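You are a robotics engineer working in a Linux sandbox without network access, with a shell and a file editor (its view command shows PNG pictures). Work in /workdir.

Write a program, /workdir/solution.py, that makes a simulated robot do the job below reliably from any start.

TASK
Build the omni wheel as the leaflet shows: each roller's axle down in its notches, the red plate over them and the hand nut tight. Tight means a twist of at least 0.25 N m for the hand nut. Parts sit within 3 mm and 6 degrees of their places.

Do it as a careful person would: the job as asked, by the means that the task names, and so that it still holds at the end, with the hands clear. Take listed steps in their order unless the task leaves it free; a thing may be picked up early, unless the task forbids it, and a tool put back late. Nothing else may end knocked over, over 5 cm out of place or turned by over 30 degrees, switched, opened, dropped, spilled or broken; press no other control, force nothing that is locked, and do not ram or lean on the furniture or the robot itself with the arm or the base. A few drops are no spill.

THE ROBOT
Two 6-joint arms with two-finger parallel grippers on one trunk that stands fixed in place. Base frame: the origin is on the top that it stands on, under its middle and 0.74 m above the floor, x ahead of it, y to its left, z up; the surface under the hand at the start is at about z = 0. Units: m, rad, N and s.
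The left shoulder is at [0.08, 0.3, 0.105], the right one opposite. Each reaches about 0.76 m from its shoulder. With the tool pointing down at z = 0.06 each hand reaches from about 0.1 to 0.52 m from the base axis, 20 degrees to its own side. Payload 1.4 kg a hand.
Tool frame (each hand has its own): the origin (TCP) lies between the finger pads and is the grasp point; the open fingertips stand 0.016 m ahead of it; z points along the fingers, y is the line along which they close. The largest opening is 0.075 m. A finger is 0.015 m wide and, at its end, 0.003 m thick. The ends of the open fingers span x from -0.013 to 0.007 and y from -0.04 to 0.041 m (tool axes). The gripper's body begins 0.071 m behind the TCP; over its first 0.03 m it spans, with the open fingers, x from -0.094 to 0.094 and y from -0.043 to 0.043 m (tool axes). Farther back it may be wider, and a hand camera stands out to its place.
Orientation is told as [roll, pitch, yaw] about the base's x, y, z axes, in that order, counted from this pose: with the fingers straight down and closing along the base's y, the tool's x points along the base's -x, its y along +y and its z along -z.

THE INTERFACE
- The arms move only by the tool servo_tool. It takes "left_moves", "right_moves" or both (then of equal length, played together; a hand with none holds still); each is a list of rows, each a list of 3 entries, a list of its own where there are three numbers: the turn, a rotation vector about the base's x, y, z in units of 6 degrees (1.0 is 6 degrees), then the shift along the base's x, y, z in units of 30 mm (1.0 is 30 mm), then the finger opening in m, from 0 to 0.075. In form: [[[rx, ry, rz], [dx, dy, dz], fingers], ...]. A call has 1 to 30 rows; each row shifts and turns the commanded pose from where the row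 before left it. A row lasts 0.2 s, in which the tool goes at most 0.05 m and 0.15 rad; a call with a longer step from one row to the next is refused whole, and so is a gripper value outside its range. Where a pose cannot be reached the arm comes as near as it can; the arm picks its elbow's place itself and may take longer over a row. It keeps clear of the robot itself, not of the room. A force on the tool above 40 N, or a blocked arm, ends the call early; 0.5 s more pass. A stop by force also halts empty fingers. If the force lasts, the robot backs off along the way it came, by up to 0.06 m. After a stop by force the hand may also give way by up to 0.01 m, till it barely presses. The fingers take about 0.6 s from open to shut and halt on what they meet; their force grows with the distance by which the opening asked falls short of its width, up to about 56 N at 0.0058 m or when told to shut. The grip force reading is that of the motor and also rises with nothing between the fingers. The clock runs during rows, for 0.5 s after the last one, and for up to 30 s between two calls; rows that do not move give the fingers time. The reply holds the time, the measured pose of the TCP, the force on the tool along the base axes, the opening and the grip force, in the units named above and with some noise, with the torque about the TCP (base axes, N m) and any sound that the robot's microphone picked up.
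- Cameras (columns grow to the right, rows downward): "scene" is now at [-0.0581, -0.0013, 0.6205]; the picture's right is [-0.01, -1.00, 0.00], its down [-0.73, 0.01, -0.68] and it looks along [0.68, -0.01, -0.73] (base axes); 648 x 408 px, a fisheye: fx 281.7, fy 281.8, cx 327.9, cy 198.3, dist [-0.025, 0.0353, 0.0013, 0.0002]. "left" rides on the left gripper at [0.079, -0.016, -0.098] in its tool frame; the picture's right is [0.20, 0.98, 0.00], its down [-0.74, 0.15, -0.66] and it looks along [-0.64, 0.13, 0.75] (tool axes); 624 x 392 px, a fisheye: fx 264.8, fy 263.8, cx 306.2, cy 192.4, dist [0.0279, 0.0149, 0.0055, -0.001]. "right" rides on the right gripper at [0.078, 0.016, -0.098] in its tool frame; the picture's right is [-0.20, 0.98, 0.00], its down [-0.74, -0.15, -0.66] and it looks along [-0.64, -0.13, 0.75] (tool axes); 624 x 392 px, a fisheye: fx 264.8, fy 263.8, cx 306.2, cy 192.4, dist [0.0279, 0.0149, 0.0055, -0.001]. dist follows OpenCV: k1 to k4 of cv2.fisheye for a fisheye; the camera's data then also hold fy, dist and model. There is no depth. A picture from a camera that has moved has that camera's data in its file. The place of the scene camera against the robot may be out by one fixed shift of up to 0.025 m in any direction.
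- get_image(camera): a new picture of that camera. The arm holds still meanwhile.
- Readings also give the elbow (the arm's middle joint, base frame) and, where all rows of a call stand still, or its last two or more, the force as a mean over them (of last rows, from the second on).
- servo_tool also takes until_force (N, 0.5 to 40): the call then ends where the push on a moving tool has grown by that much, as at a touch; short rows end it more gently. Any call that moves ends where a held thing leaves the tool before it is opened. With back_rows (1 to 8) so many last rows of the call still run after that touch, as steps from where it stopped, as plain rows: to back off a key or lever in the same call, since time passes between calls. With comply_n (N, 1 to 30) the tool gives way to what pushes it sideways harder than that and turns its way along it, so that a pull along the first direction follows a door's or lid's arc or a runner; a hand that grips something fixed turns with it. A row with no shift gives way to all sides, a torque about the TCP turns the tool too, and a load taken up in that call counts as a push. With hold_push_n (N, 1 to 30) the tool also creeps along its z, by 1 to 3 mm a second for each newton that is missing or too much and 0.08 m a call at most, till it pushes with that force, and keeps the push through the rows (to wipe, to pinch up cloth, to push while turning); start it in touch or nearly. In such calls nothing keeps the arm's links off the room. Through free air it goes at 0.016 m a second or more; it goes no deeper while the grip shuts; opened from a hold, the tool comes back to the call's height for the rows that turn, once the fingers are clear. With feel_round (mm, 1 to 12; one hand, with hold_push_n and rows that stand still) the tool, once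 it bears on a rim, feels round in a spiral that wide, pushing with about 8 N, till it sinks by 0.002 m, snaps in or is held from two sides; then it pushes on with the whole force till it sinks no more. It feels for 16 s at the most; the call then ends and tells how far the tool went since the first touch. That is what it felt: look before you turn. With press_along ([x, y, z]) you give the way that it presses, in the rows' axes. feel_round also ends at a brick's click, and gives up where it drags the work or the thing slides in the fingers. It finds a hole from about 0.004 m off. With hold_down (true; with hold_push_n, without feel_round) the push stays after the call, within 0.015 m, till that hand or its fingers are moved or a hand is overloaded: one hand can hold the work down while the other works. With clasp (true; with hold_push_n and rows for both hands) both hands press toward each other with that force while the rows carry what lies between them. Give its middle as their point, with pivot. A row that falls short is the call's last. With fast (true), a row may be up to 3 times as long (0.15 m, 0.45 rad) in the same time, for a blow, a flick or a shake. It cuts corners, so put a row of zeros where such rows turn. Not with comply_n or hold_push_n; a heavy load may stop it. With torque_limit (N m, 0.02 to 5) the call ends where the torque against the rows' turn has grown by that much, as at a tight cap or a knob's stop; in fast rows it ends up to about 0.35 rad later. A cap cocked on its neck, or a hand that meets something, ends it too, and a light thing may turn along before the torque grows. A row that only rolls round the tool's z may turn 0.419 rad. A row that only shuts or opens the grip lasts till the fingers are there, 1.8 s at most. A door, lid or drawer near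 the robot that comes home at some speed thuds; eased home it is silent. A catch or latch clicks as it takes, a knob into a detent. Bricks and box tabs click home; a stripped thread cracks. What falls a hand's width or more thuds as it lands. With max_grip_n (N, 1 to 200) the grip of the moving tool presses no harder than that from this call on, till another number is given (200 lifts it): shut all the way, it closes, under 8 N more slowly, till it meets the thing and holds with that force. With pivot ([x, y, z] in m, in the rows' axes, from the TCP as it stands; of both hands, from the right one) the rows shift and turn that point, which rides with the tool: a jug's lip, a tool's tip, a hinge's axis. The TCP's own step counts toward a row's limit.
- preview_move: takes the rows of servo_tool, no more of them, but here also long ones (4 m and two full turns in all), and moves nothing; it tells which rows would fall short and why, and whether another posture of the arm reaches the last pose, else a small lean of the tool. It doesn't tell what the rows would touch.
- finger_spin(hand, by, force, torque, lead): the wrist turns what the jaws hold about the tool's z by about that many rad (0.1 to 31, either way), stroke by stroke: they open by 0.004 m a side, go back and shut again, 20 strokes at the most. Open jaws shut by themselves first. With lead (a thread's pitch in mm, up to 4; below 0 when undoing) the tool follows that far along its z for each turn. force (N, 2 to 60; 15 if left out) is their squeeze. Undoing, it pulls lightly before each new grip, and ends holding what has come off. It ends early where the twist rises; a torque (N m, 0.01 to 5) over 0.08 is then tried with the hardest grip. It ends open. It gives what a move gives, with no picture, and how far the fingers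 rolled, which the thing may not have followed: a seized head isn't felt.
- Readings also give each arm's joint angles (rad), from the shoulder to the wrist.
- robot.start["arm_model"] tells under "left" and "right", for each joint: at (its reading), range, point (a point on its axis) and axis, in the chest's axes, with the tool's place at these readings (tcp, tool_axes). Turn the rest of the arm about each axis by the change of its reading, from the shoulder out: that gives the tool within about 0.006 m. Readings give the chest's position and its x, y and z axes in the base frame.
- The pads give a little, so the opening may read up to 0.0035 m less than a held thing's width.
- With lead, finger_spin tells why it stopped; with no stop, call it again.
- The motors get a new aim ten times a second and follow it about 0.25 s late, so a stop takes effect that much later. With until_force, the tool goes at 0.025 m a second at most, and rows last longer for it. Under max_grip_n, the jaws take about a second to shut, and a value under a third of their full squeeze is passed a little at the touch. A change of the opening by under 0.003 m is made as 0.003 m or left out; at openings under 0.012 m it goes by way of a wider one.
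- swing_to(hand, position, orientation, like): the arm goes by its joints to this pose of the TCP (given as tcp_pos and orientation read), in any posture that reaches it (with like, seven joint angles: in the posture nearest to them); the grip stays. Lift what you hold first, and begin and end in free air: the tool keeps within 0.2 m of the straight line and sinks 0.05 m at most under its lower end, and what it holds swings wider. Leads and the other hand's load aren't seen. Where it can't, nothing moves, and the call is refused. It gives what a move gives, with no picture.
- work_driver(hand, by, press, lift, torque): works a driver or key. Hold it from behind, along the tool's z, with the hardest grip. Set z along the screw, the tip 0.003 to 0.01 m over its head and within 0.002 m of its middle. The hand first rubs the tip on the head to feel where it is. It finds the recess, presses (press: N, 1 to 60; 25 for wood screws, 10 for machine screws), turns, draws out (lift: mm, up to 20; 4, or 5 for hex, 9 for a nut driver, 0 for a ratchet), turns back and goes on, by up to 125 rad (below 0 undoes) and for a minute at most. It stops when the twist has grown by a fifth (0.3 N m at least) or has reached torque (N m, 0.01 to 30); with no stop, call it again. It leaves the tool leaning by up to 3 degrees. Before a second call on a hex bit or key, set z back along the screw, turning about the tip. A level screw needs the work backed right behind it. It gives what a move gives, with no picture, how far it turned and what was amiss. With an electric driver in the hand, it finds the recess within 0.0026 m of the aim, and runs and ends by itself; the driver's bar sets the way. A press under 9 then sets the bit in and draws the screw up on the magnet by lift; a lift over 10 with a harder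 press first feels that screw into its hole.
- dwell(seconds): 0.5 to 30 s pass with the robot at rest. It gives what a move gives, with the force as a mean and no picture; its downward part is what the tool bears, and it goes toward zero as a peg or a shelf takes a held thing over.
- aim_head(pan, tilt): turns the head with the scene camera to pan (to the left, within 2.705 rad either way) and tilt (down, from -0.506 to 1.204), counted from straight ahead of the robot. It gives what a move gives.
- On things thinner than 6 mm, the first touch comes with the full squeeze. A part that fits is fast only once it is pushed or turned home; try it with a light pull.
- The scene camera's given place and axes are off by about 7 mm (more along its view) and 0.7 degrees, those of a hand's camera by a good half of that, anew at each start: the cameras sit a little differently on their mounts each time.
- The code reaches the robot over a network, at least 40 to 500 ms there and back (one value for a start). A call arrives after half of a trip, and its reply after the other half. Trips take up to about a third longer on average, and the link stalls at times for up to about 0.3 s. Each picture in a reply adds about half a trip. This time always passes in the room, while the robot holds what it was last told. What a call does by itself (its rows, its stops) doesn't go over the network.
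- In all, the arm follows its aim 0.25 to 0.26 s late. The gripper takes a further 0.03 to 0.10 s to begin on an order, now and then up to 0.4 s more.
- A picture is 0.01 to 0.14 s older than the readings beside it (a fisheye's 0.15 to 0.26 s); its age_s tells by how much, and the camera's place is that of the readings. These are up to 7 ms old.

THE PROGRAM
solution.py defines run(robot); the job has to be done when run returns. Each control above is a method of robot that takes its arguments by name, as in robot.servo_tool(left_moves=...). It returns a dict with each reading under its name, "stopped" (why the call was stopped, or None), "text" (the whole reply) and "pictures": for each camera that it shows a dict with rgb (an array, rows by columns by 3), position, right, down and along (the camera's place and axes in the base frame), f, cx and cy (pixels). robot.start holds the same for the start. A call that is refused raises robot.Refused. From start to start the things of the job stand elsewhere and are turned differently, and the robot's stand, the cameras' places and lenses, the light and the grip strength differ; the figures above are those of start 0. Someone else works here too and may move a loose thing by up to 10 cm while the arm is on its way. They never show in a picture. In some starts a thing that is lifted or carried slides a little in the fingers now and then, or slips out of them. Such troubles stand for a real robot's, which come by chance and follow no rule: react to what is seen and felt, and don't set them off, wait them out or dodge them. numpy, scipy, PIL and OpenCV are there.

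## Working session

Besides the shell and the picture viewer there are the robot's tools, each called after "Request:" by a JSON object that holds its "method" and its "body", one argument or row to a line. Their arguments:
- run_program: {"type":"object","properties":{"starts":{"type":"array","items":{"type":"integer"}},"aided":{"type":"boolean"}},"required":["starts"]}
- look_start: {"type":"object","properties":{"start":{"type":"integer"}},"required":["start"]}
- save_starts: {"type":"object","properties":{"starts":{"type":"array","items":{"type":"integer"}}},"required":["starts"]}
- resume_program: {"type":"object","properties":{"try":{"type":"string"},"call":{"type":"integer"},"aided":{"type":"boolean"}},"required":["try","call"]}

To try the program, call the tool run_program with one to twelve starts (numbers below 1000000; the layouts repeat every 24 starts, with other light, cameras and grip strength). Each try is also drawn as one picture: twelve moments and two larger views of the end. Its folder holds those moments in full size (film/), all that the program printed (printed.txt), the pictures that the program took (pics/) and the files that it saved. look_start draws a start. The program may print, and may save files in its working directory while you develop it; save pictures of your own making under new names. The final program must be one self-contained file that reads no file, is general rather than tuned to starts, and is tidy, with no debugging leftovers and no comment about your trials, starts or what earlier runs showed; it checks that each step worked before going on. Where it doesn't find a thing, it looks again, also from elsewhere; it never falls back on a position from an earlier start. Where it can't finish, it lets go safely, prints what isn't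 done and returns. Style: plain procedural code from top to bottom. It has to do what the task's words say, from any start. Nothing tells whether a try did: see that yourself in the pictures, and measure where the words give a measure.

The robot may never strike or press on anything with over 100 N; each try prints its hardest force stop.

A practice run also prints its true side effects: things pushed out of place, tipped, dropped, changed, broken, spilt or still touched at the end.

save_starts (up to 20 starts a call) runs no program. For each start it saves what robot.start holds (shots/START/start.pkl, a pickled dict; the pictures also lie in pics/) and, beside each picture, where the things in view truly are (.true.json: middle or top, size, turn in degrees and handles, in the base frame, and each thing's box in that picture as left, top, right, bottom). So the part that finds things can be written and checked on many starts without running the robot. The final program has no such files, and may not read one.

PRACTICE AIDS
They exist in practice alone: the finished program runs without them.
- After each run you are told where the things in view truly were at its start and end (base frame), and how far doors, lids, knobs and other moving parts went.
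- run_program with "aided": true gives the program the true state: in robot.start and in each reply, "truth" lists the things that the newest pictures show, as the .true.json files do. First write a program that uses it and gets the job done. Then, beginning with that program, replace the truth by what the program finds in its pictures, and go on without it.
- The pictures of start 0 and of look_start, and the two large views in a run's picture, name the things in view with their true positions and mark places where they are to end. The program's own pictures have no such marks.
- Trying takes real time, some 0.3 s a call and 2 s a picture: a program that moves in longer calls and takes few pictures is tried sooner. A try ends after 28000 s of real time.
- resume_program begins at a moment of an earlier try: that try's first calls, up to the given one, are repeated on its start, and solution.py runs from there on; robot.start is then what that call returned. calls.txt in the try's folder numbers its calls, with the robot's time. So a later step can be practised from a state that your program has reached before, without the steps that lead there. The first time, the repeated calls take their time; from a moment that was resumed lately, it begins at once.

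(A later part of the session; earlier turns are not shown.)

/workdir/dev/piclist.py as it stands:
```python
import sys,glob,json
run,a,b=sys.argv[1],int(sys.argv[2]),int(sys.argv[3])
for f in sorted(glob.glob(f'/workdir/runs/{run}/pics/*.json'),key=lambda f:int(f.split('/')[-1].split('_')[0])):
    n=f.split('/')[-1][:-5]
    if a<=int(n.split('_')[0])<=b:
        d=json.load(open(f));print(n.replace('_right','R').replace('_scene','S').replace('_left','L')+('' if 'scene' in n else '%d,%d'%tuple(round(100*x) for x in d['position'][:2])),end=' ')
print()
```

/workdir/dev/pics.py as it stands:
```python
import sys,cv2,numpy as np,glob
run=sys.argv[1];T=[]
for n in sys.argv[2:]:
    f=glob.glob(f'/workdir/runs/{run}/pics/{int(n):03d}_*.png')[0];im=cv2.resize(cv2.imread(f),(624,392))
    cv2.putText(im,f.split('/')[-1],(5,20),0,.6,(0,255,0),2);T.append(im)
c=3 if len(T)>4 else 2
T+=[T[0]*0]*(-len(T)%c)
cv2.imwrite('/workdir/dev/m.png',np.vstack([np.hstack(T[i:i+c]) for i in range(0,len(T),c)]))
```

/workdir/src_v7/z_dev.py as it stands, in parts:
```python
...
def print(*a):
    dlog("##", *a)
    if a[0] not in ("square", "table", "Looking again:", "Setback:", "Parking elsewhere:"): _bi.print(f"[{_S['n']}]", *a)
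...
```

View /workdir/runs/035_start150/film.png

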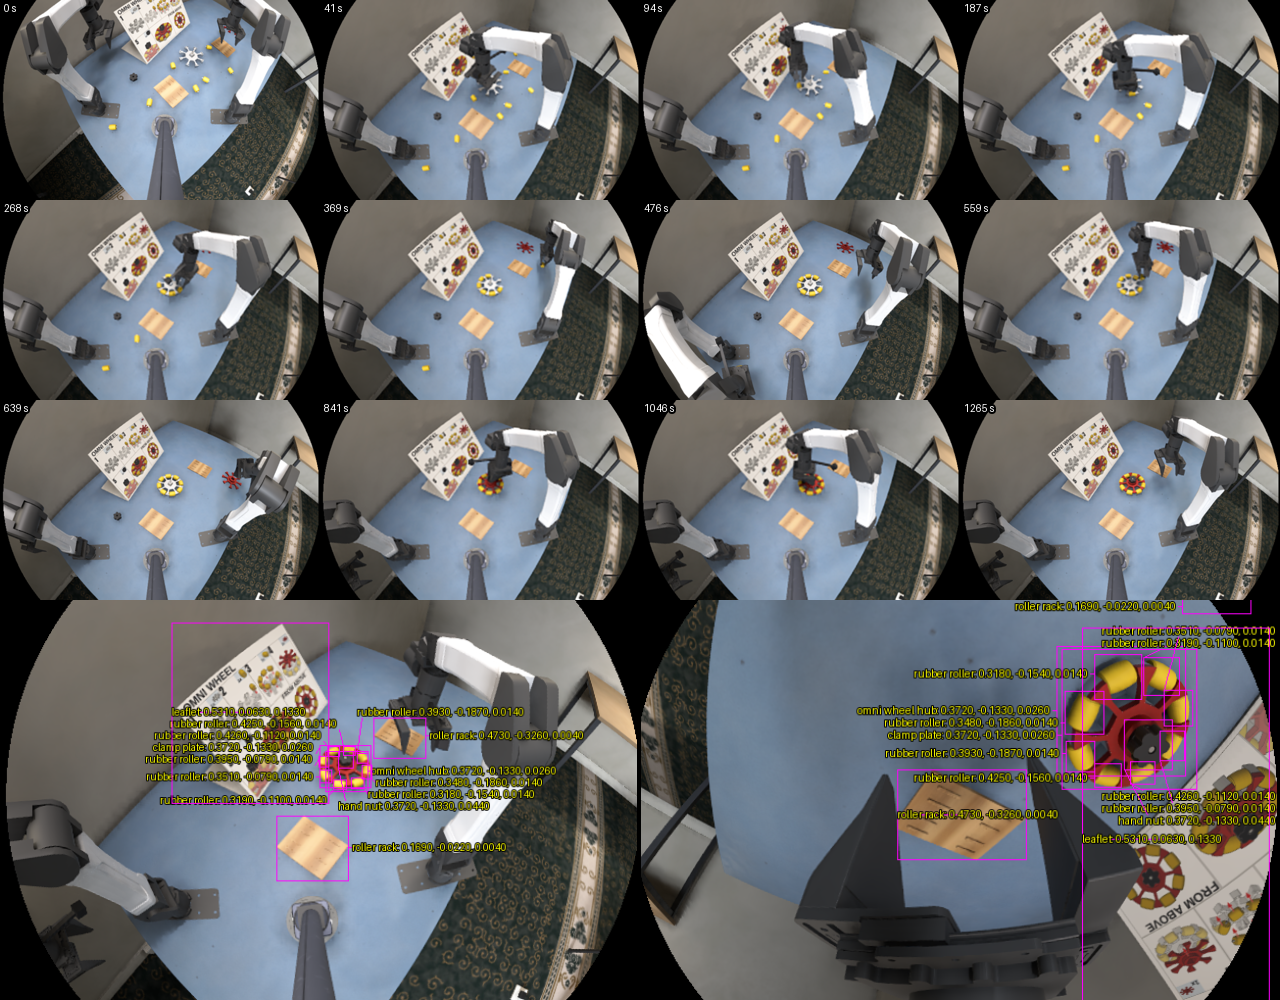

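```bash
cd /workdir && cat src/d_look.py; cat src/z_dev.py
```

```text
# ---------------------------------------------------------------- looking with the head

def head_view(job):
    """A head picture in which the robot is masked, and so is all but the table once that is known."""
    picture = job["robot"].get_image(camera="scene")["pictures"]["scene"]
    view = prepare(picture, stated_camera(picture) @ job["head error"])
    balls = robot_balls(job, job["arms"])
    sphere = unit(np.column_stack(combinations(*[np.linspace(-1, 1, 4)] * 3)))
    view["hidden"] = mask_of(view, pose(), balls[:, None, :3] + balls[:, None, 3:] * sphere) | job["off table"]
    return view


def find_room(job):
    """Aims the head over the table, and finds the leaflet and the table's edges."""
    for pan, tilt in [(-0.15, 1.0), (0.2, 0.9), (-0.5, 0.9)]:
        command(job, "aim_head", pan=pan, tilt=tilt)
        command(job, "dwell", seconds=0.5)
        job.update({"head error": pose(), "off table": False})
        view = head_view(job)
        bare = dict(view, hidden=np.zeros_like(view["hidden"]))
        view["camera"] = true_head_camera(bare, [arm["stated"]["base"] for arm in job["arms"]])
        job["head error"] = inv(bare["camera"]) @ view["camera"]
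        job["leaflet"] = find_leaflet(view)
        if job["leaflet"] is not None:
            leaflet = grown(leaflet_mask(view, job["leaflet"]), 1)
            job["edges"] = find_table(dict(view, hidden=view["hidden"] | leaflet), job["leaflet"])
            ground = on_plane(view, np.dstack(np.indices(leaflet.shape)[::-1]), 0)
            job["off table"] = ~grown(~leaflet, 4) | (inside_table(job, ground) < -10 * MM)
            return
    raise RuntimeError("the leaflet and the table are not to be seen")


def inside_table(job, points):
    normals, distances = job["edges"]
    return np.min(distances - points @ normals.T, axis=-1)


def in_sight(view, kind, frame):
    """The share of a part that a picture would show."""
    return 1 - sample(view["hidden"], project(view, apply(frame, np.vstack(solid(kind)))), 1).mean()


def on_wheel(job, thing):
    """Whether a loose part lies on or against the wheel."""
    return bool(job["wheel"]) and apart(thing, job["wheel"]) < WHEEL_RADIUS + RADIUS[thing["kind"]] - 8 * MM


def strays(job, kind):
    return [thing for thing in job["things"] if thing["kind"] == kind and believable(thing) and on_wheel(job, thing)]


def note_parts(job, view, kind, middle, half):
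    """Brings the map of loose parts up to date. What a picture can't show stays where it was last seen."""
    def within(thing):
        place, distinct = thing["pose"][:3, 3], view["close"] or not on_wheel(job, thing)
        return distinct and abs(place[:2] - middle[:2]).max() < half and inside_table(job, place) > -10 * MM

    def outdated(thing):
        replaced = any(apart(thing, other) < 20 * MM for other in found)
        return thing["kind"] == kind and (replaced or within(thing) and in_sight(view, kind, thing["pose"]) > 0.9)

    if view["close"]:
        view = dict(view, hidden=view["hidden"] | leaflet_mask(view, job["leaflet"]))
    found = [thing for thing in find_parts(view, kind, middle, half) if within(thing)]
    job["things"] = found + [thing for thing in job["things"] if not outdated(thing)]


def survey(job, kinds=("roller", "plate", "nut")):
    """Looks over the whole table for the wheel, for loose parts and for bare places."""
    view, wheel = head_view(job), job["wheel"]
    found = find_parts(view, wheel["kind"] if wheel else "hub", *WHOLE_TABLE)
    found = [thing for thing in found if believable(thing) and thing["seen"] > 0.4]
    if found and (not wheel or apart(wheel, found[0]) > 25 * MM):
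        job["wheel"] = found[0]
    pixels = project(view, job["grid"])
    job["bare"] = np.where(sample(view["hidden"], pixels, 1) > 0, job["bare"], sample(view["table"], pixels) > 0.5)
    if job["wheel"]:
        rim = prism(circle(70 * MM), 10 * MM, 22 * MM)
        view["hidden"] |= mask_of(view, (found + [job["wheel"]])[0]["pose"], [rim])
    for kind in kinds:
        note_parts(job, view, kind, *WHOLE_TABLE)
    debug("survey", job, view)  #DBG


# ---------------------------------------------------------------- looking with a hand

def hand_view(job, arm):
    """A picture of a hand's camera, once it is still, in which the fingers and what they hold are masked."""
    for _ in range(5):
        picture = job["robot"].get_image(camera=arm["name"])["pictures"][arm["name"]]
        stated_mount = arm.setdefault("stated mount", inv(arm["read"]) @ stated_camera(picture))
        before, arm["read"] = arm["read"], stated_camera(picture) @ inv(stated_mount)
        if norm(difference(before, arm["read"])[0]) < 1.7 * MM:
            break
    view = prepare(picture, tool_of(arm) @ arm.setdefault("mount", stated_mount), close=True)
    load = [apply(arm["held"]["pose"], piece) for piece in solid(arm["held"]["kind"])] if arm["held"] else []
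    view["hidden"] = grown(mask_of(view, tool_of(arm), finger_solid(arm["width"]) + load), 3)
    return view


def find_mount(job, arm):
    """Finds how a camera truly sits on its hand, from where it sees the open fingers."""
    set_fingers(job, arm, WIDE_OPEN)
    for bearing in (70 * DEG, 0, -40 * DEG, 110 * DEG):
        view, edges = hand_view(job, arm), finger_outline(arm["width"])
        view["hidden"][:] = False
        fingers = fit_outline(view, "nut", lambda _: edges, tool_of(arm), [6 * MM] * 3 + [0.2 * DEG] * 3,
                              (20, 14, 10, 6, 3, 2, 1.5))
        debug("mount", arm, view, fingers)  #DBG
        if fingers["fit"] > 0.5:
            arm["mount"], arm["mount found"] = inv(fingers["pose"]) @ view["camera"], True
            return
        park(job, arm, bearing)
    raise RuntimeError(f"the {arm['name']} camera doesn't make out its fingers")


def learn(arm, view, found, mapped):
    """A Kalman step on the joints' errors and on the pose of a part that lies still. Gives that pose.

    Unless it is the part that this hand saw last, it is taken to lie level and near its place on the map.
    In the arm's ready posture, the place of its tool is taken as read.
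    """
    read, ready = joints_for(arm["stated"], arm["read"]), link_frames(arm["stated"], READY_JOINTS)[-1]
    spoked, covariance = found["kind"] in SPOKED, arm["covariance"]
    covariance[:6, :6] += np.eye(6) * (0.001**2 + 0.007**2 * norm(read - arm["last read"]))
    ray = np.r_[apply(inv(found["pose"]), view["camera"][:3, 3]), 0, 0, 0] * (0.003 if spoked else 0.012)
    noise = np.diag([0.25 * MM] * 3 + [0.2 * DEG if spoked else 2 * DEG] * 3) ** 2
    noise += np.outer(ray, ray) + 2 * found["covariance"]
    in_tool = arm["mount"] @ inv(view["camera"]) @ found["pose"]

    def offset(errors):
        return (ready - link_frames(arm["stated"], READY_JOINTS + errors)[-1])[..., :3, 3]

    def compare():
        errors = arm["errors"] + 1e-5 * np.eye(7, 6, -1)
        seen = pose(at=offset(errors)) @ link_frames(arm["stated"], read + errors)[-1] @ in_tool
        misses = np.array([to_vector(inv(arm["landmark"]) @ frame) for frame in seen])
        slopes = np.c_[(misses[0] - misses[1:]).T / 1e-5, np.eye(6)]
        return misses[0], slopes, inv(slopes @ covariance @ slopes.T + noise)

    miss, slopes, weight = compare()
    surprise = miss @ weight @ miss  #DBG
    if miss @ weight @ miss > 25:
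        arm["landmark"] = pose(turn(Z, heading(found["pose"])), [*mapped[:2, 3], REST_HEIGHT[found["kind"]]])
        miss = np.maximum(compare()[0], [-1, -1, 0, -1, -1, -1])
        doubt = np.maximum([4 * MM, 4 * MM, 0.7 * MM, 0.7 * DEG, 0.7 * DEG, 1], 0.7 * abs(miss))
        if found["kind"] in STUDDED:
            doubt[2:5] = 0.3 * MM, 0.1 * DEG, 0.1 * DEG
        covariance[6:], covariance[:, 6:] = 0, 0
        covariance[6:, 6:] = np.diag(doubt**2)
        miss, slopes, weight = compare()
    gain = covariance @ slopes.T @ weight
    covariance -= gain @ slopes @ covariance
    arm["covariance"] = (covariance + covariance.T) / 2
    arm["errors"] = arm["errors"] + gain[:6] @ miss
    arm["base"] = arm["stated"]["base"] + offset(arm["errors"])
    arm["landmark"] = arm["landmark"] @ from_vector(gain[6:] @ miss)
    arm["last read"], view["camera"] = read, tool_of(arm) @ arm["mount"]
    debug("learn", arm, view, found, miss, surprise)  #DBG
    return tool_of(arm) @ in_tool if spoked else arm["landmark"]


def measure_held(arm, view):
    """Finds how the part lies in the fingers. Tells whether the picture leaves no doubt about that."""
    held, tool = arm["held"], view["camera"] @ inv(arm["mount"])
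    kind, before, fingers = held["kind"], tool @ held["pose"], finger_solid(arm["width"])
    view = dict(view, hidden=grown(mask_of(view, tool, fingers), 3))
    unmoved = fit_outline(view, kind, outline_of(kind), before, [0.1 * MM] * 3 + [0.1 * DEG] * 3, (1.5,))["fit"] > 0.35
    if kind == "roller":
        view["hidden"] = grown(mask_of(view, tool, [piece[piece[:, 0] > 0] for piece in fingers]), 1)
    found, steady = measure(view, kind, before), measure(view, kind, before, play=0.1)
    if held["looks"] and steady["fit"] > found["fit"] - 0.04:
        found = steady
    if found["fit"] < 0.8 and not unmoved:
        found = max(found, measure(view, kind, before, (20, 14, 9, 6, 4, 3, 2, 1.5)), key=lambda thing: thing["fit"])
    debug("held", arm, view, found, {"fit": unmoved})  #DBG
    if believable(found) and (found["fit"] > 0.68 or not unmoved):
        shift, spin = difference(before, found["pose"])
        slid = norm(np.cross(shift, unit((before - view["camera"])[:3, 3]))) > 0.5 * MM or norm(spin) > 5 * DEG
        held["looks"] = 1 if slid else held["looks"] + 1
        held["pose"] = inv(tool) @ between(before, found["pose"], 1 / min(held["looks"], 3))
    return believable(found) or unmoved


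def is_seated(job, thing):
    """Whether a part that was seen is one of the rollers in the hub."""
    seats = (job["wheel"]["pose"] @ seat_of(np.arange(8)))[job["filled"] & (thing["kind"] == "roller")]
    return any(apart(thing, {"pose": seat}) < 9 * MM and abs(seat[:, 0] @ thing["pose"][:, 0]) > 0.97 for seat in seats)


def locate(job, arm, thing, view):
    """Measures a part in a picture of a hand's camera. Tells whether it is there."""
    kind = thing["kind"]
    found = [measure(view, kind, thing["pose"])]
    if found[0]["fit"] < 0.85 or is_seated(job, found[0]):
        found += find_parts(view, kind, thing["pose"][:3, 3], 0.05)
    found = [other for other in found
             if believable(other) and apart(thing, other) < 0.06 + RADIUS[kind] and not is_seated(job, other)]
    if not found:
        debug("missing", arm, view, thing)  #DBG
        return False
    found = min(found, key=lambda other: apart(thing, other) - 0.04 * other["fit"])
    alike = round((heading(thing["pose"]) - heading(found["pose"])) / SYMMETRY[kind]) * SYMMETRY[kind]
    found = measure(view, kind, found["pose"] @ pose(turn(Z, alike)), (1.5,))
    thing.update(found, pose=learn(arm, view, found, thing["pose"]))
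    return True


def look_at(job, arm, thing, view=None):
    """Measures a part and gives the picture. One that isn't there is struck off the map, and the step broken off."""
    view = view or hand_view(job, arm)
    if not locate(job, arm, thing, view):
        job["things"] = [other for other in job["things"] if other is not thing]
        raise RuntimeError(f"the {thing['kind']} is not where it was last seen")
    return view


def off_seat(view, seat, roller):
    """How far a roller lies from a seat, across the line of sight."""
    ray = unit(seat[:3, 3] - view["camera"][:3, 3])
    return norm([*np.cross(roller[:3, 3] - seat[:3, 3], ray), 15 * MM * np.cross(roller[:3, 0], seat[:3, 0]) @ ray])


def check_seats(job, view):
    """Notes which of the seats in sight hold a roller, and which rollers lie loose on or by the hub."""
    hub, askew = job["wheel"]["pose"], []
    seats = hub @ seat_of(np.arange(8))
    stud = mask_of(view, hub, [prism(circle(6 * MM), HUB_TOP, STUD_TOP)])
    view = dict(view, hidden=view["hidden"] | view["red"] | stud)
    for index, seat in enumerate(seats):
        if in_sight(view, "roller", seat) > 0.8 and unit(view["camera"][:3, 3] - seat[:3, 3])[2] > 0.77:
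            spread = [8 * MM] * 3 + [4 * DEG, 4 * DEG, 20 * DEG]
            roller = fit_outline(view, "roller", seated_outline, seat, spread, (3, 2, 1.5, 1.5))
            there = roller["fit"] > 0.5 and colour_match(view, "roller", seat)
            job["filled"][index] = there and off_seat(view, seat, roller["pose"]) < 1.5 * MM
            job["things"] = [thing for thing in job["things"] if apart(thing, {"pose": seat}) > 12 * MM]
            if there and not job["filled"][index]:
                askew.append(dict(roller, kind="roller", pose=seat))
            debug("seat", index, view, seat, dict(roller, fit=roller["fit"] * there))  #DBG
    for seat in [*seats[job["filled"]], *(roller["pose"] for roller in askew)]:
        view["hidden"] |= grown(mask_of(view, seat, solid("roller")), 3)
    note_parts(job, view, "roller", hub[:3, 3], 0.09)
    job["things"] += askew
    debug("seats", job)  #DBG


def nut_on_stud(job, view):
    """The pose of the nut, or None if it isn't on the stud."""
    yaw, height = combinations(np.arange(4) * 15 * DEG, NUT_SEAT + np.array([2, 8]) * MM)
    spread = [0.07 * MM, 0.07 * MM, 6 * MM, 0.2 * DEG, 0.2 * DEG, 20 * DEG]
    nut = max((fit_outline(view, "nut", outline_of("nut"), guess, spread, (8, 5, 3, 2, 1.5))
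               for guess in job["wheel"]["pose"] @ pose(turn(Z, yaw), np.outer(height, Z))), key=lambda fit: fit["fit"])
    debug("nut", job, view, nut)  #DBG
    inside = mask_of(view, nut["pose"], solid("nut")) & ~view["hidden"]
    return nut["pose"] if nut["fit"] > 0.42 and view["red"][inside].mean() < 0.4 else None


def inspect_wheel(job, arm, views):
    """Looks at the wheel from several sides, unless a part lies loose on it. That also trues up the arm."""
    yaw, pitch = combinations(np.arange(24) * 15 * DEG, [0, 15 * DEG, 30 * DEG])
    rolls, is_open = [], job["wheel"]["kind"] == "hub"
    for _ in range(views):
        middle = job["wheel"]["pose"][:3, 3] * (1, 1, 0) + HUB_TOP * Z
        tools = pose(turn(Z, yaw) @ turn(Y, pitch) @ DOWN, middle) @ pose(at=(-0.018, 0, -0.085))
        roll = joints_for(arm, tools)[:, 5]
        costs = effort(job, arm, tools, WIDE_OPEN) + 6 * abs(pitch - len(rolls) % 2 * 24 * DEG)
        costs += sum(5 * np.exp(-(roll - other) ** 2) for other in rolls)
        if not np.isfinite(costs.min()):
            raise RuntimeError("the hand can't get over the wheel")
        rolls.append(roll[costs.argmin()])
        travel(job, arm, tools[costs.argmin()])
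        view = hand_view(job, arm)
        if is_open and job["setbacks"]:
            note_parts(job, view, "plate", middle, 0.12)
            if strays(job, "plate"):
                raise RuntimeError("the plate lies loose on the hub")
        look_at(job, arm, job["wheel"], view)
        if is_open:
            check_seats(job, view)
            if strays(job, "roller"):
                break
    return view


import pickle as _pk, time as _tm, traceback as _tb, os as _os, builtins as _bi
np.set_printoptions(precision=1, suppress=True, linewidth=220)
_S = {"n": 0, "truth": [], "pic": 0, "t0": _tm.time(), "seat": []}
_log = open("dbg.txt", "w", buffering=1)
def dlog(*a): _bi.print(f"[{_S['n']}]", *a, file=_log)
def print(*a):
    dlog("##", *a)
    if a[0] not in ("square", "table", "Looking again:", "Setback:", "Parking elsewhere:"): _bi.print(f"[{_S['n']}]", *a)
class _Proxy:
    def __init__(s, r): s._r = r; s.start = r.start; s.Refused = r.Refused
    def __getattr__(s, name):
        def call(**k):
            r = getattr(s._r, name)(**k); _S["n"] += 1
            if name == "get_image": _S["truth"] = r.get("truth", []); _S["pic"] += 1
            elif name == "preview_move": dlog("  > preview", r["text"][-60:])
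            else:
                h = "left" if "left_moves" in k or k.get("hand") == "left" else "right"; rows = k.get(h + "_moves", [])
                o = {a: b for a, b in k.items() if "moves" not in a}
                dlog("  >", name[:5], h[0], len(rows), np.sum([x[1] for x in rows], 0) * 30, o or "", "t", r.get("time"), np.array(r[h + "_tcp_pos"]) * 1000, "F", r[h + "_ft_force"], "Tz", r[h + "_torque"][2], "w", r[h + "_grip_width"], r["stopped"] or "",
                     *[l for l in r["text"].split("\n") if l and not l.startswith(("left_", "right_", "left j", "right j", "time", "chest", "head pan"))])
            return r
        return call
def _true(kind, at):
    c = [t for t in _S["truth"] if t["name"].endswith(kind)]
    return min(c, key=lambda t: norm(t["centre"] - at)) if c else None
def _mm(T): v = to_vector(T); return np.r_[v[:3] / MM, v[3:] / DEG]
def _keep(tag, view, **k):
    if KEEP:
        _os.makedirs("v", exist_ok=True)
        pic = {a: view[a] for a in ("f", "fy", "cx", "cy", "dist", "position", "right", "down", "along")}
        _pk.dump(dict(pic=pic, png=cv2.imencode(".png", view["rgb"])[1], camera=view["camera"], close=view["close"], hidden=np.packbits(view["hidden"]), truth=_S["truth"], **k), open(f"v/{_S['n']:04d}_{tag}.pkl", "wb"))
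def debug(tag, *a):
    if tag == "survey":
        job, view = a; dlog("survey", *[f"{t['kind'][0]}{t['fit']:.2f}{(t['pose'][:2,3]*1000).round()}" for t in filter(None, [job["wheel"]] + job["things"])]); _keep(tag, view, things=job["things"])
    elif tag == "mount":
        arm, view, f = a; dlog("mount", arm["name"], round(f["fit"], 2), _mm(inv(tool_of(arm)) @ f["pose"])); _keep(tag, view, arm=arm)
    elif tag == "learn":
        arm, view, f, miss, sur = a; L = arm["landmark"]; t = _true(f["kind"], L[:3, 3])
        dlog("learn", f["kind"], f"fit {f['fit']:.2f} seen {f['seen']:.2f} sur {sur:.0f} miss", np.r_[miss[:3] / MM, miss[3:] / DEG], "err", arm["errors"] / DEG, "at", _mm(L), (t["centre"], t["yaw"], t["tilt"]) if t else "")
        _keep(tag, view, arm=arm, things=[dict(f, pose=L)])
    elif tag == "held":
        arm, view, f, u = a; H = arm["mount"] @ inv(view["camera"]) @ f["pose"]; t = _true(f["kind"], f["pose"][:3, 3])
        dlog("held", f["kind"], f"fit {f['fit']:.2f}/{u['fit']:.2f} seen {f['seen']:.2f}", H[:3, 3] / MM, "axis", H[:3, 0 if f["kind"] == "roller" else 2] / DEG, "was", arm["held"]["pose"][:3, 3] / MM, "at", f["pose"][:3, 3] / MM, (t["centre"], t["yaw"], t["tilt"]) if t else ""); _keep(tag, view, arm=arm, things=[f])
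    elif tag == "missing":
        arm, view, t = a; dlog("missing", t["kind"], _mm(t["pose"])); _keep(tag, view, arm=arm, things=[t])
    elif tag == "seat":
        i, view, seat, r = a; _S["seat"].append(f"{i}:{r['fit']:.2f}/{off_seat(view, seat, r['pose'])/MM:.1f}" if r["fit"] else f"{i}:-")
    elif tag == "seats":
        dlog("seats", a[0]["filled"] * 1, *_S["seat"]); _S["seat"] = []
    elif tag == "grasp":
        arm, t, c, hold = a; dlog("grasp", arm["name"], t["kind"], _mm(t["pose"]), round(c, 1), Rotation.from_matrix(hold[:3, :3] @ DOWN).as_euler("ZXY", True))
    elif tag == "line":
        R = tool_of(_S["job"]["builder"])[:3, :3]; dlog("line", a[0] / MM, a[1] @ R / MM, a[2] @ R / DEG)
    elif tag == "nut":
        job, view, f = a; t = _true("nut", np.zeros(3)); h = _true("hub", np.zeros(3)); dlog("nut", round(f["fit"], 2), _mm(inv(job["wheel"]["pose"]) @ f["pose"]), *[(x["centre"], x["yaw"], x["tilt"]) for x in (t, h) if x]); _keep(tag, view, things=[dict(f, kind="nut")])
    elif tag == "put": dlog("put", a[0]["name"], _mm(a[1]), round(a[2], 1))
    elif tag == "down": dlog("down", _mm(a[0]["pose"]))
    elif tag == "mark":
        job = a[0]; _S["job"] = job; dlog("MARK", *a[1:], round(_tm.time() - _S["t0"])); _pk.dump({k: v for k, v in job.items() if k != "robot"}, open(f"job{_S['n']}.pkl", "wb"))
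    else: dlog(tag, *a)
def restore(robot, path):
    job = _pk.load(open(path, "rb")); job["robot"] = _Proxy(robot); _S["job"] = job; _S["n"] = int(path.split("job")[-1][:-4]); return job
KEEP = True
```

```bash
cd /workdir && cat > solution.py <<'E'
import numpy as np
def brief(r): return [l[:330] for l in r["text"].split("\n") if l and not l.startswith(("left_", "right_", "left j", "right j", "time", "chest", "head pan"))]
def run(robot):
    r = robot.dwell(seconds=0.5)
    print({k: v for k, v in r.items() if k.startswith("left")})
    for d in [(0,0,1),(0,-1,1),(-1,0,1),(-1,-1,1),(1,-1,1),(-1,-1,0.3)]:
        d = np.array(d)/np.linalg.norm(d)
        for n in (1, 10):
            p = robot.preview_move(left_moves=[[[0,0,0], (d*2.5/n).tolist(), 0.0]]*n)
            print(d.round(1), n, brief(p)[:2], [k for k in p if not k.startswith(("left","right"))] if n==1 and d[2]==1 else "")
    r = robot.servo_tool(left_moves=[[[0,0,0], [0,0,0.2], 0.0]]*10)
    print(brief(r), r["left_tcp_pos"], r["left_ft_force"], r["stopped"])
    robot.get_image(camera="scene"); robot.get_image(camera="left"); robot.get_image(camera="right")
E
```

```text
(no output)
```

Request:
{"method": "resume_program", "body": {
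  "try": "035_start150",
  "call": 235
}}

```text
start 150: the program ran to its end; ended at 462 s after 17 calls; force stops 0; side effects: omni roller is still touched; picture: runs/036_start150/film.png
truly, at the start (base frame, m): omni wheel hub middle [0.365, -0.12, 0.026], turned -45.0 degrees; rubber roller middle [0.184, -0.134, 0.012], turned 27.0 degrees; rubber roller middle [0.296, -0.027, 0.012], turned 17.0 degrees; rubber roller middle [-0.014, 0.216, 0.012], turned 99.0 degrees; rubber roller middle [0.105, 0.069, 0.012], turned 173.0 degrees; rubber roller middle [0.441, -0.225, 0.012], turned -99.0 degrees; rubber roller middle [0.595, -0.332, 0.012], turned 6.0 degrees; rubber roller middle [0.301, -0.331, 0.012], turned -146.0 degrees; rubber roller middle [0.233, -0.184, 0.012], turned -117.0 degrees; clamp plate middle [0.674, -0.438, 0.009], turned 121.0 degrees; hand nut middle [0.224, 0.155, 0.009], turned 124.0 degrees; roller rack middle [0.473, -0.326, 0.004], turned -45.0 degrees; leaflet middle [0.531, 0.063, 0.133], turned -34.0 degrees; roller rack middle [0.169, -0.022, 0.004], turned -45.0 degrees
truly, at the end (base frame, m): omni wheel hub middle [0.365, -0.12, 0.026], turned -45.0 degrees; rubber roller middle [0.324, -0.161, 0.014], turned -45.0 degrees; rubber roller middle [0.366, -0.063, 0.014], turned 0.0 degrees; rubber roller middle [-0.015, 0.213, 0.022], turned 99.0 degrees; rubber roller middle [0.406, -0.079, 0.014], turned 135.0 degrees; rubber roller middle [0.424, -0.12, 0.014], turned -90.0 degrees; rubber roller middle [0.407, -0.161, 0.014], turned 45.0 degrees; rubber roller middle [0.308, -0.12, 0.014], turned -90.0 degrees; rubber roller middle [0.325, -0.079, 0.014], turned -135.0 degrees; clamp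 plate middle [0.674, -0.438, 0.009], turned 121.0 degrees; hand nut middle [0.224, 0.155, 0.009], turned 124.0 degrees; roller rack middle [0.473, -0.326, 0.004], turned -45.0 degrees; roller rack middle [0.169, -0.022, 0.004], turned -45.0 degrees
{'left_tcp_pos': [0.0089, 0.2081, 0.036], 'left_orientation': [-0.187, 0.206, -3.094], 'left_ft_force': [-0.3, 0.5, -1.5], 'left_mean force': [-0.47, 0.36, -1.42], 'left_torque': [-0.01, 0.03, 0.0], 'left_grip_width': 0.0399, 'left_grip_force': 57.1, 'left_joint angles': [2.354, -0.19, 0.0, 2.436, 1.175, 1.569, -0.721], 'left_elbow': [0.0809, 0.3211, 0.3638]}
[0. 0. 1.] 1 ["left hand would fall short: row 1 (row 1: the arm would meet the robot's body; short by 0.076 m and 0.0 rad; another posture of the arm reaches the last pose)"] ['stopped', 'text', 'pictures']
[0. 0. 1.] 10 ["left hand would fall short: row 1, 2, 3, 4, 5, 6, 7, 8, 9, 10 (row 1: the arm would meet the robot's body; short by 0.008 m and 0.0 rad; another posture of the arm reaches the last pose)"] 
[ 0.  -0.7  0.7] 1 ["left hand would fall short: row 1 (row 1: the arm would meet the robot's body; short by 0.075 m and 0.0 rad; another posture of the arm reaches the last pose)"] 
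[ 0.  -0.7  0.7] 10 ["left hand would fall short: row 1, 2, 3, 4, 5, 6, 7, 8, 9, 10 (row 1: the arm would meet the robot's body; short by 0.008 m and 0.0 rad; another posture of the arm reaches the last pose)"] 
[-0.7  0.   0.7] 1 ['every row is in reach'] 
[-0.7  0.   0.7] 10 ['every row is in reach'] 
[-0.6 -0.6  0.6] 1 ['every row is in reach'] 
[-0.6 -0.6  0.6] 10 ['every row is in reach'] 
[ 0.6 -0.6  0.6] 1 ["left hand would fall short: row 1 (row 1: the arm would meet the robot's body; short by 0.075 m and 0.0 rad; another posture of the arm reaches the last pose)"] 
[ 0.6 -0.6  0.6] 10 ["left hand would fall short: row 1, 2, 3, 4, 5, 6, 7, 8, 9, 10 (row 1: the arm would meet the robot's body; short by 0.008 m and 0.0 rad; another posture of the arm reaches the last pose)"] 
[-0.7 -0.7  0.2] 1 ['every row is in reach'] 
[-0.7 -0.7  0.2] 10 ['every row is in reach'] 
["left hand out of reach, approached as far as the arm can: row 1 (row 1: the arm would meet the robot's body; short by 0.006 m and 0.0 rad)"] [0.0088, 0.2081, 0.0361] [-0.5, -0.5, -1.3] None
```

```bash
cd /workdir && cp sol_clean_035.py solution.py; cd dev && python piclist.py 035_start147 340 680 | cut -c1-2500; echo; python piclist.py 035_start139 0 400 | cut -c1-2500
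```

```text
340R-2,-46 341S 343L5,47 344L5,47 346R28,-37 347S 349R18,-44 350S 353R26,-25 356R26,-27 357S 359L-1,46 360L-1,46 363R1,-42 364S 366L5,47 367L5,47 369R18,-35 370S 376R20,-45 377S 380R25,-27 383R26,-27 384S 386L-1,46 387L-1,46 390R1,-42 391S 393L5,47 394L5,47 396R18,-35 397S 399R26,-56 400S 403R25,-27 406R26,-27 407R26,-27 408S 410L-1,45 411L-1,45 414R1,-42 415S 417L5,47 418L5,47 420R18,-35 421S 423R19,-50 424S 427R25,-30 430R28,-33 431S 433L-1,46 434L-1,46 436R1,-42 437S 439L5,47 440L5,47 442R18,-36 443S 450R0,13 452S 455R29,-23 458R27,-26 459S 461L-1,46 462L-1,46 465R1,-42 466S 468L5,47 469L5,47 471R18,-35 472S 478R15,-38 479S 482R27,-25 485R26,-27 486S 488L-1,46 489L-1,46 492R1,-42 493S 495L5,47 496L5,47 498R18,-36 499S 506L21,55 507L21,55 509S 512R25,-27 515R26,-27 516S 518L-1,46 519L-1,46 522R1,-42 523S 525L5,47 526L5,47 528R18,-36 529S 531R40,-51 533S 536R25,-28 538R28,-33 539S 541L-1,46 542L-1,46 544R1,-42 545S 547L5,47 548L5,47 550R18,-36 551S 557L18,42 558L18,42 559S 562R25,-26 565R26,-27 566S 568L-1,46 569L-1,46 572R1,-42 573S 575L5,47 576L5,47 578R18,-35 579S 585R13,-44 586S 589R25,-27 592R26,-27 593S 595L-1,46 596L-1,46 599R1,-42 600S 602L5,47 603L5,47 605R18,-35 606S 612L14,21 614R17,-22 615S 620L10,41 621L10,41 623R10,-43 624S 631L4,40 633S 636R25,-27 639R26,-27 640S 642L-1,46 643L-1,46 646R1,-42 647S 649L5,47 650L5,47 652R18,-35 653S 660R6,1 664R6,2 668R6,2 674S 676R26,-6 678R26,-5 680R26,-5 

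000L31,21 000S 000R32,-28 003S 004S 006L31,21 008R32,-28 009S 013R36,-5 017R32,-11 020R36,-13 024R39,-15 025S 028R21,-19 030R21,-19 035R21,-19 038R27,-10 040R27,-10 043R27,-10 048R28,-10 049S 052R39,-20 054R39,-21 059R39,-21 062R34,-1 064R34,-1 066R34,-1 069R34,-1 073R34,-1 074S 077R26,-37 079R26,-38 084R26,-37 087R30,-21 089R29,-21 091R30,-21 094R29,-20 098R29,-20 099S 101R31,2 103R31,2 106R31,2 111R31,2 113R41,-18 115R41,-19 118R41,-19 122R41,-19 123S 125R38,-21 127R38,-21 132R38,-20 134R35,-20 136R35,-20 139R35,-20 143R34,-20 144S 146R27,0 148R26,1 150R26,2 155R26,1 157R23,-6 159R24,-6 162R24,-6 166R23,-6 167S 169R37,-54 171R36,-53 176R36,-53 178R25,-14 180R25,-14 183R25,-14 187R25,-14 188S 194R7,14 198R7,14 202R7,15 207R7,14 209R25,-17 211R25,-17 213R26,-17 216R26,-17 220R25,-17 222R38,-10 226R32,-11 227S 230R55,-40 232R55,-40 234R56,-40 241S 244R38,-10 247R31,-11 250R36,-13 253R40,-16 254S 256R51,-50 258R52,-50 265S 268R40,-16 271R39,-16 274R38,-10 277R31,-11 278S 281R52,-39 283R53,-40 290S 294R40,-16 297R38,-16 300R38,-10 303R32,-10 304S 307R48,-49 309R49,-49 314R48,-49 323S 329R20,2 333R21,2 337R21,2 341R21,2 342R21,2 344R34,-19 346R33,-19 348R33,-19 351R33,-20 352R33,-20 354R33,-20 356R33,-20 358R33,-20 363R41,-16 364S 366R34,0 368R35,0 370R35,0 374R35,0 376R41,-19 378R41,-19 380R41,-19 388R37,-4 395R37,-3 
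```

```bash
cd /workdir/dev && python pics.py 035_start147 341 347 450 452 612 653 660 664 668 && cp m.png m1.png && python pics.py 035_start139 232 234 241 258 265 283 290 309 314
```

```text
(no output)
```

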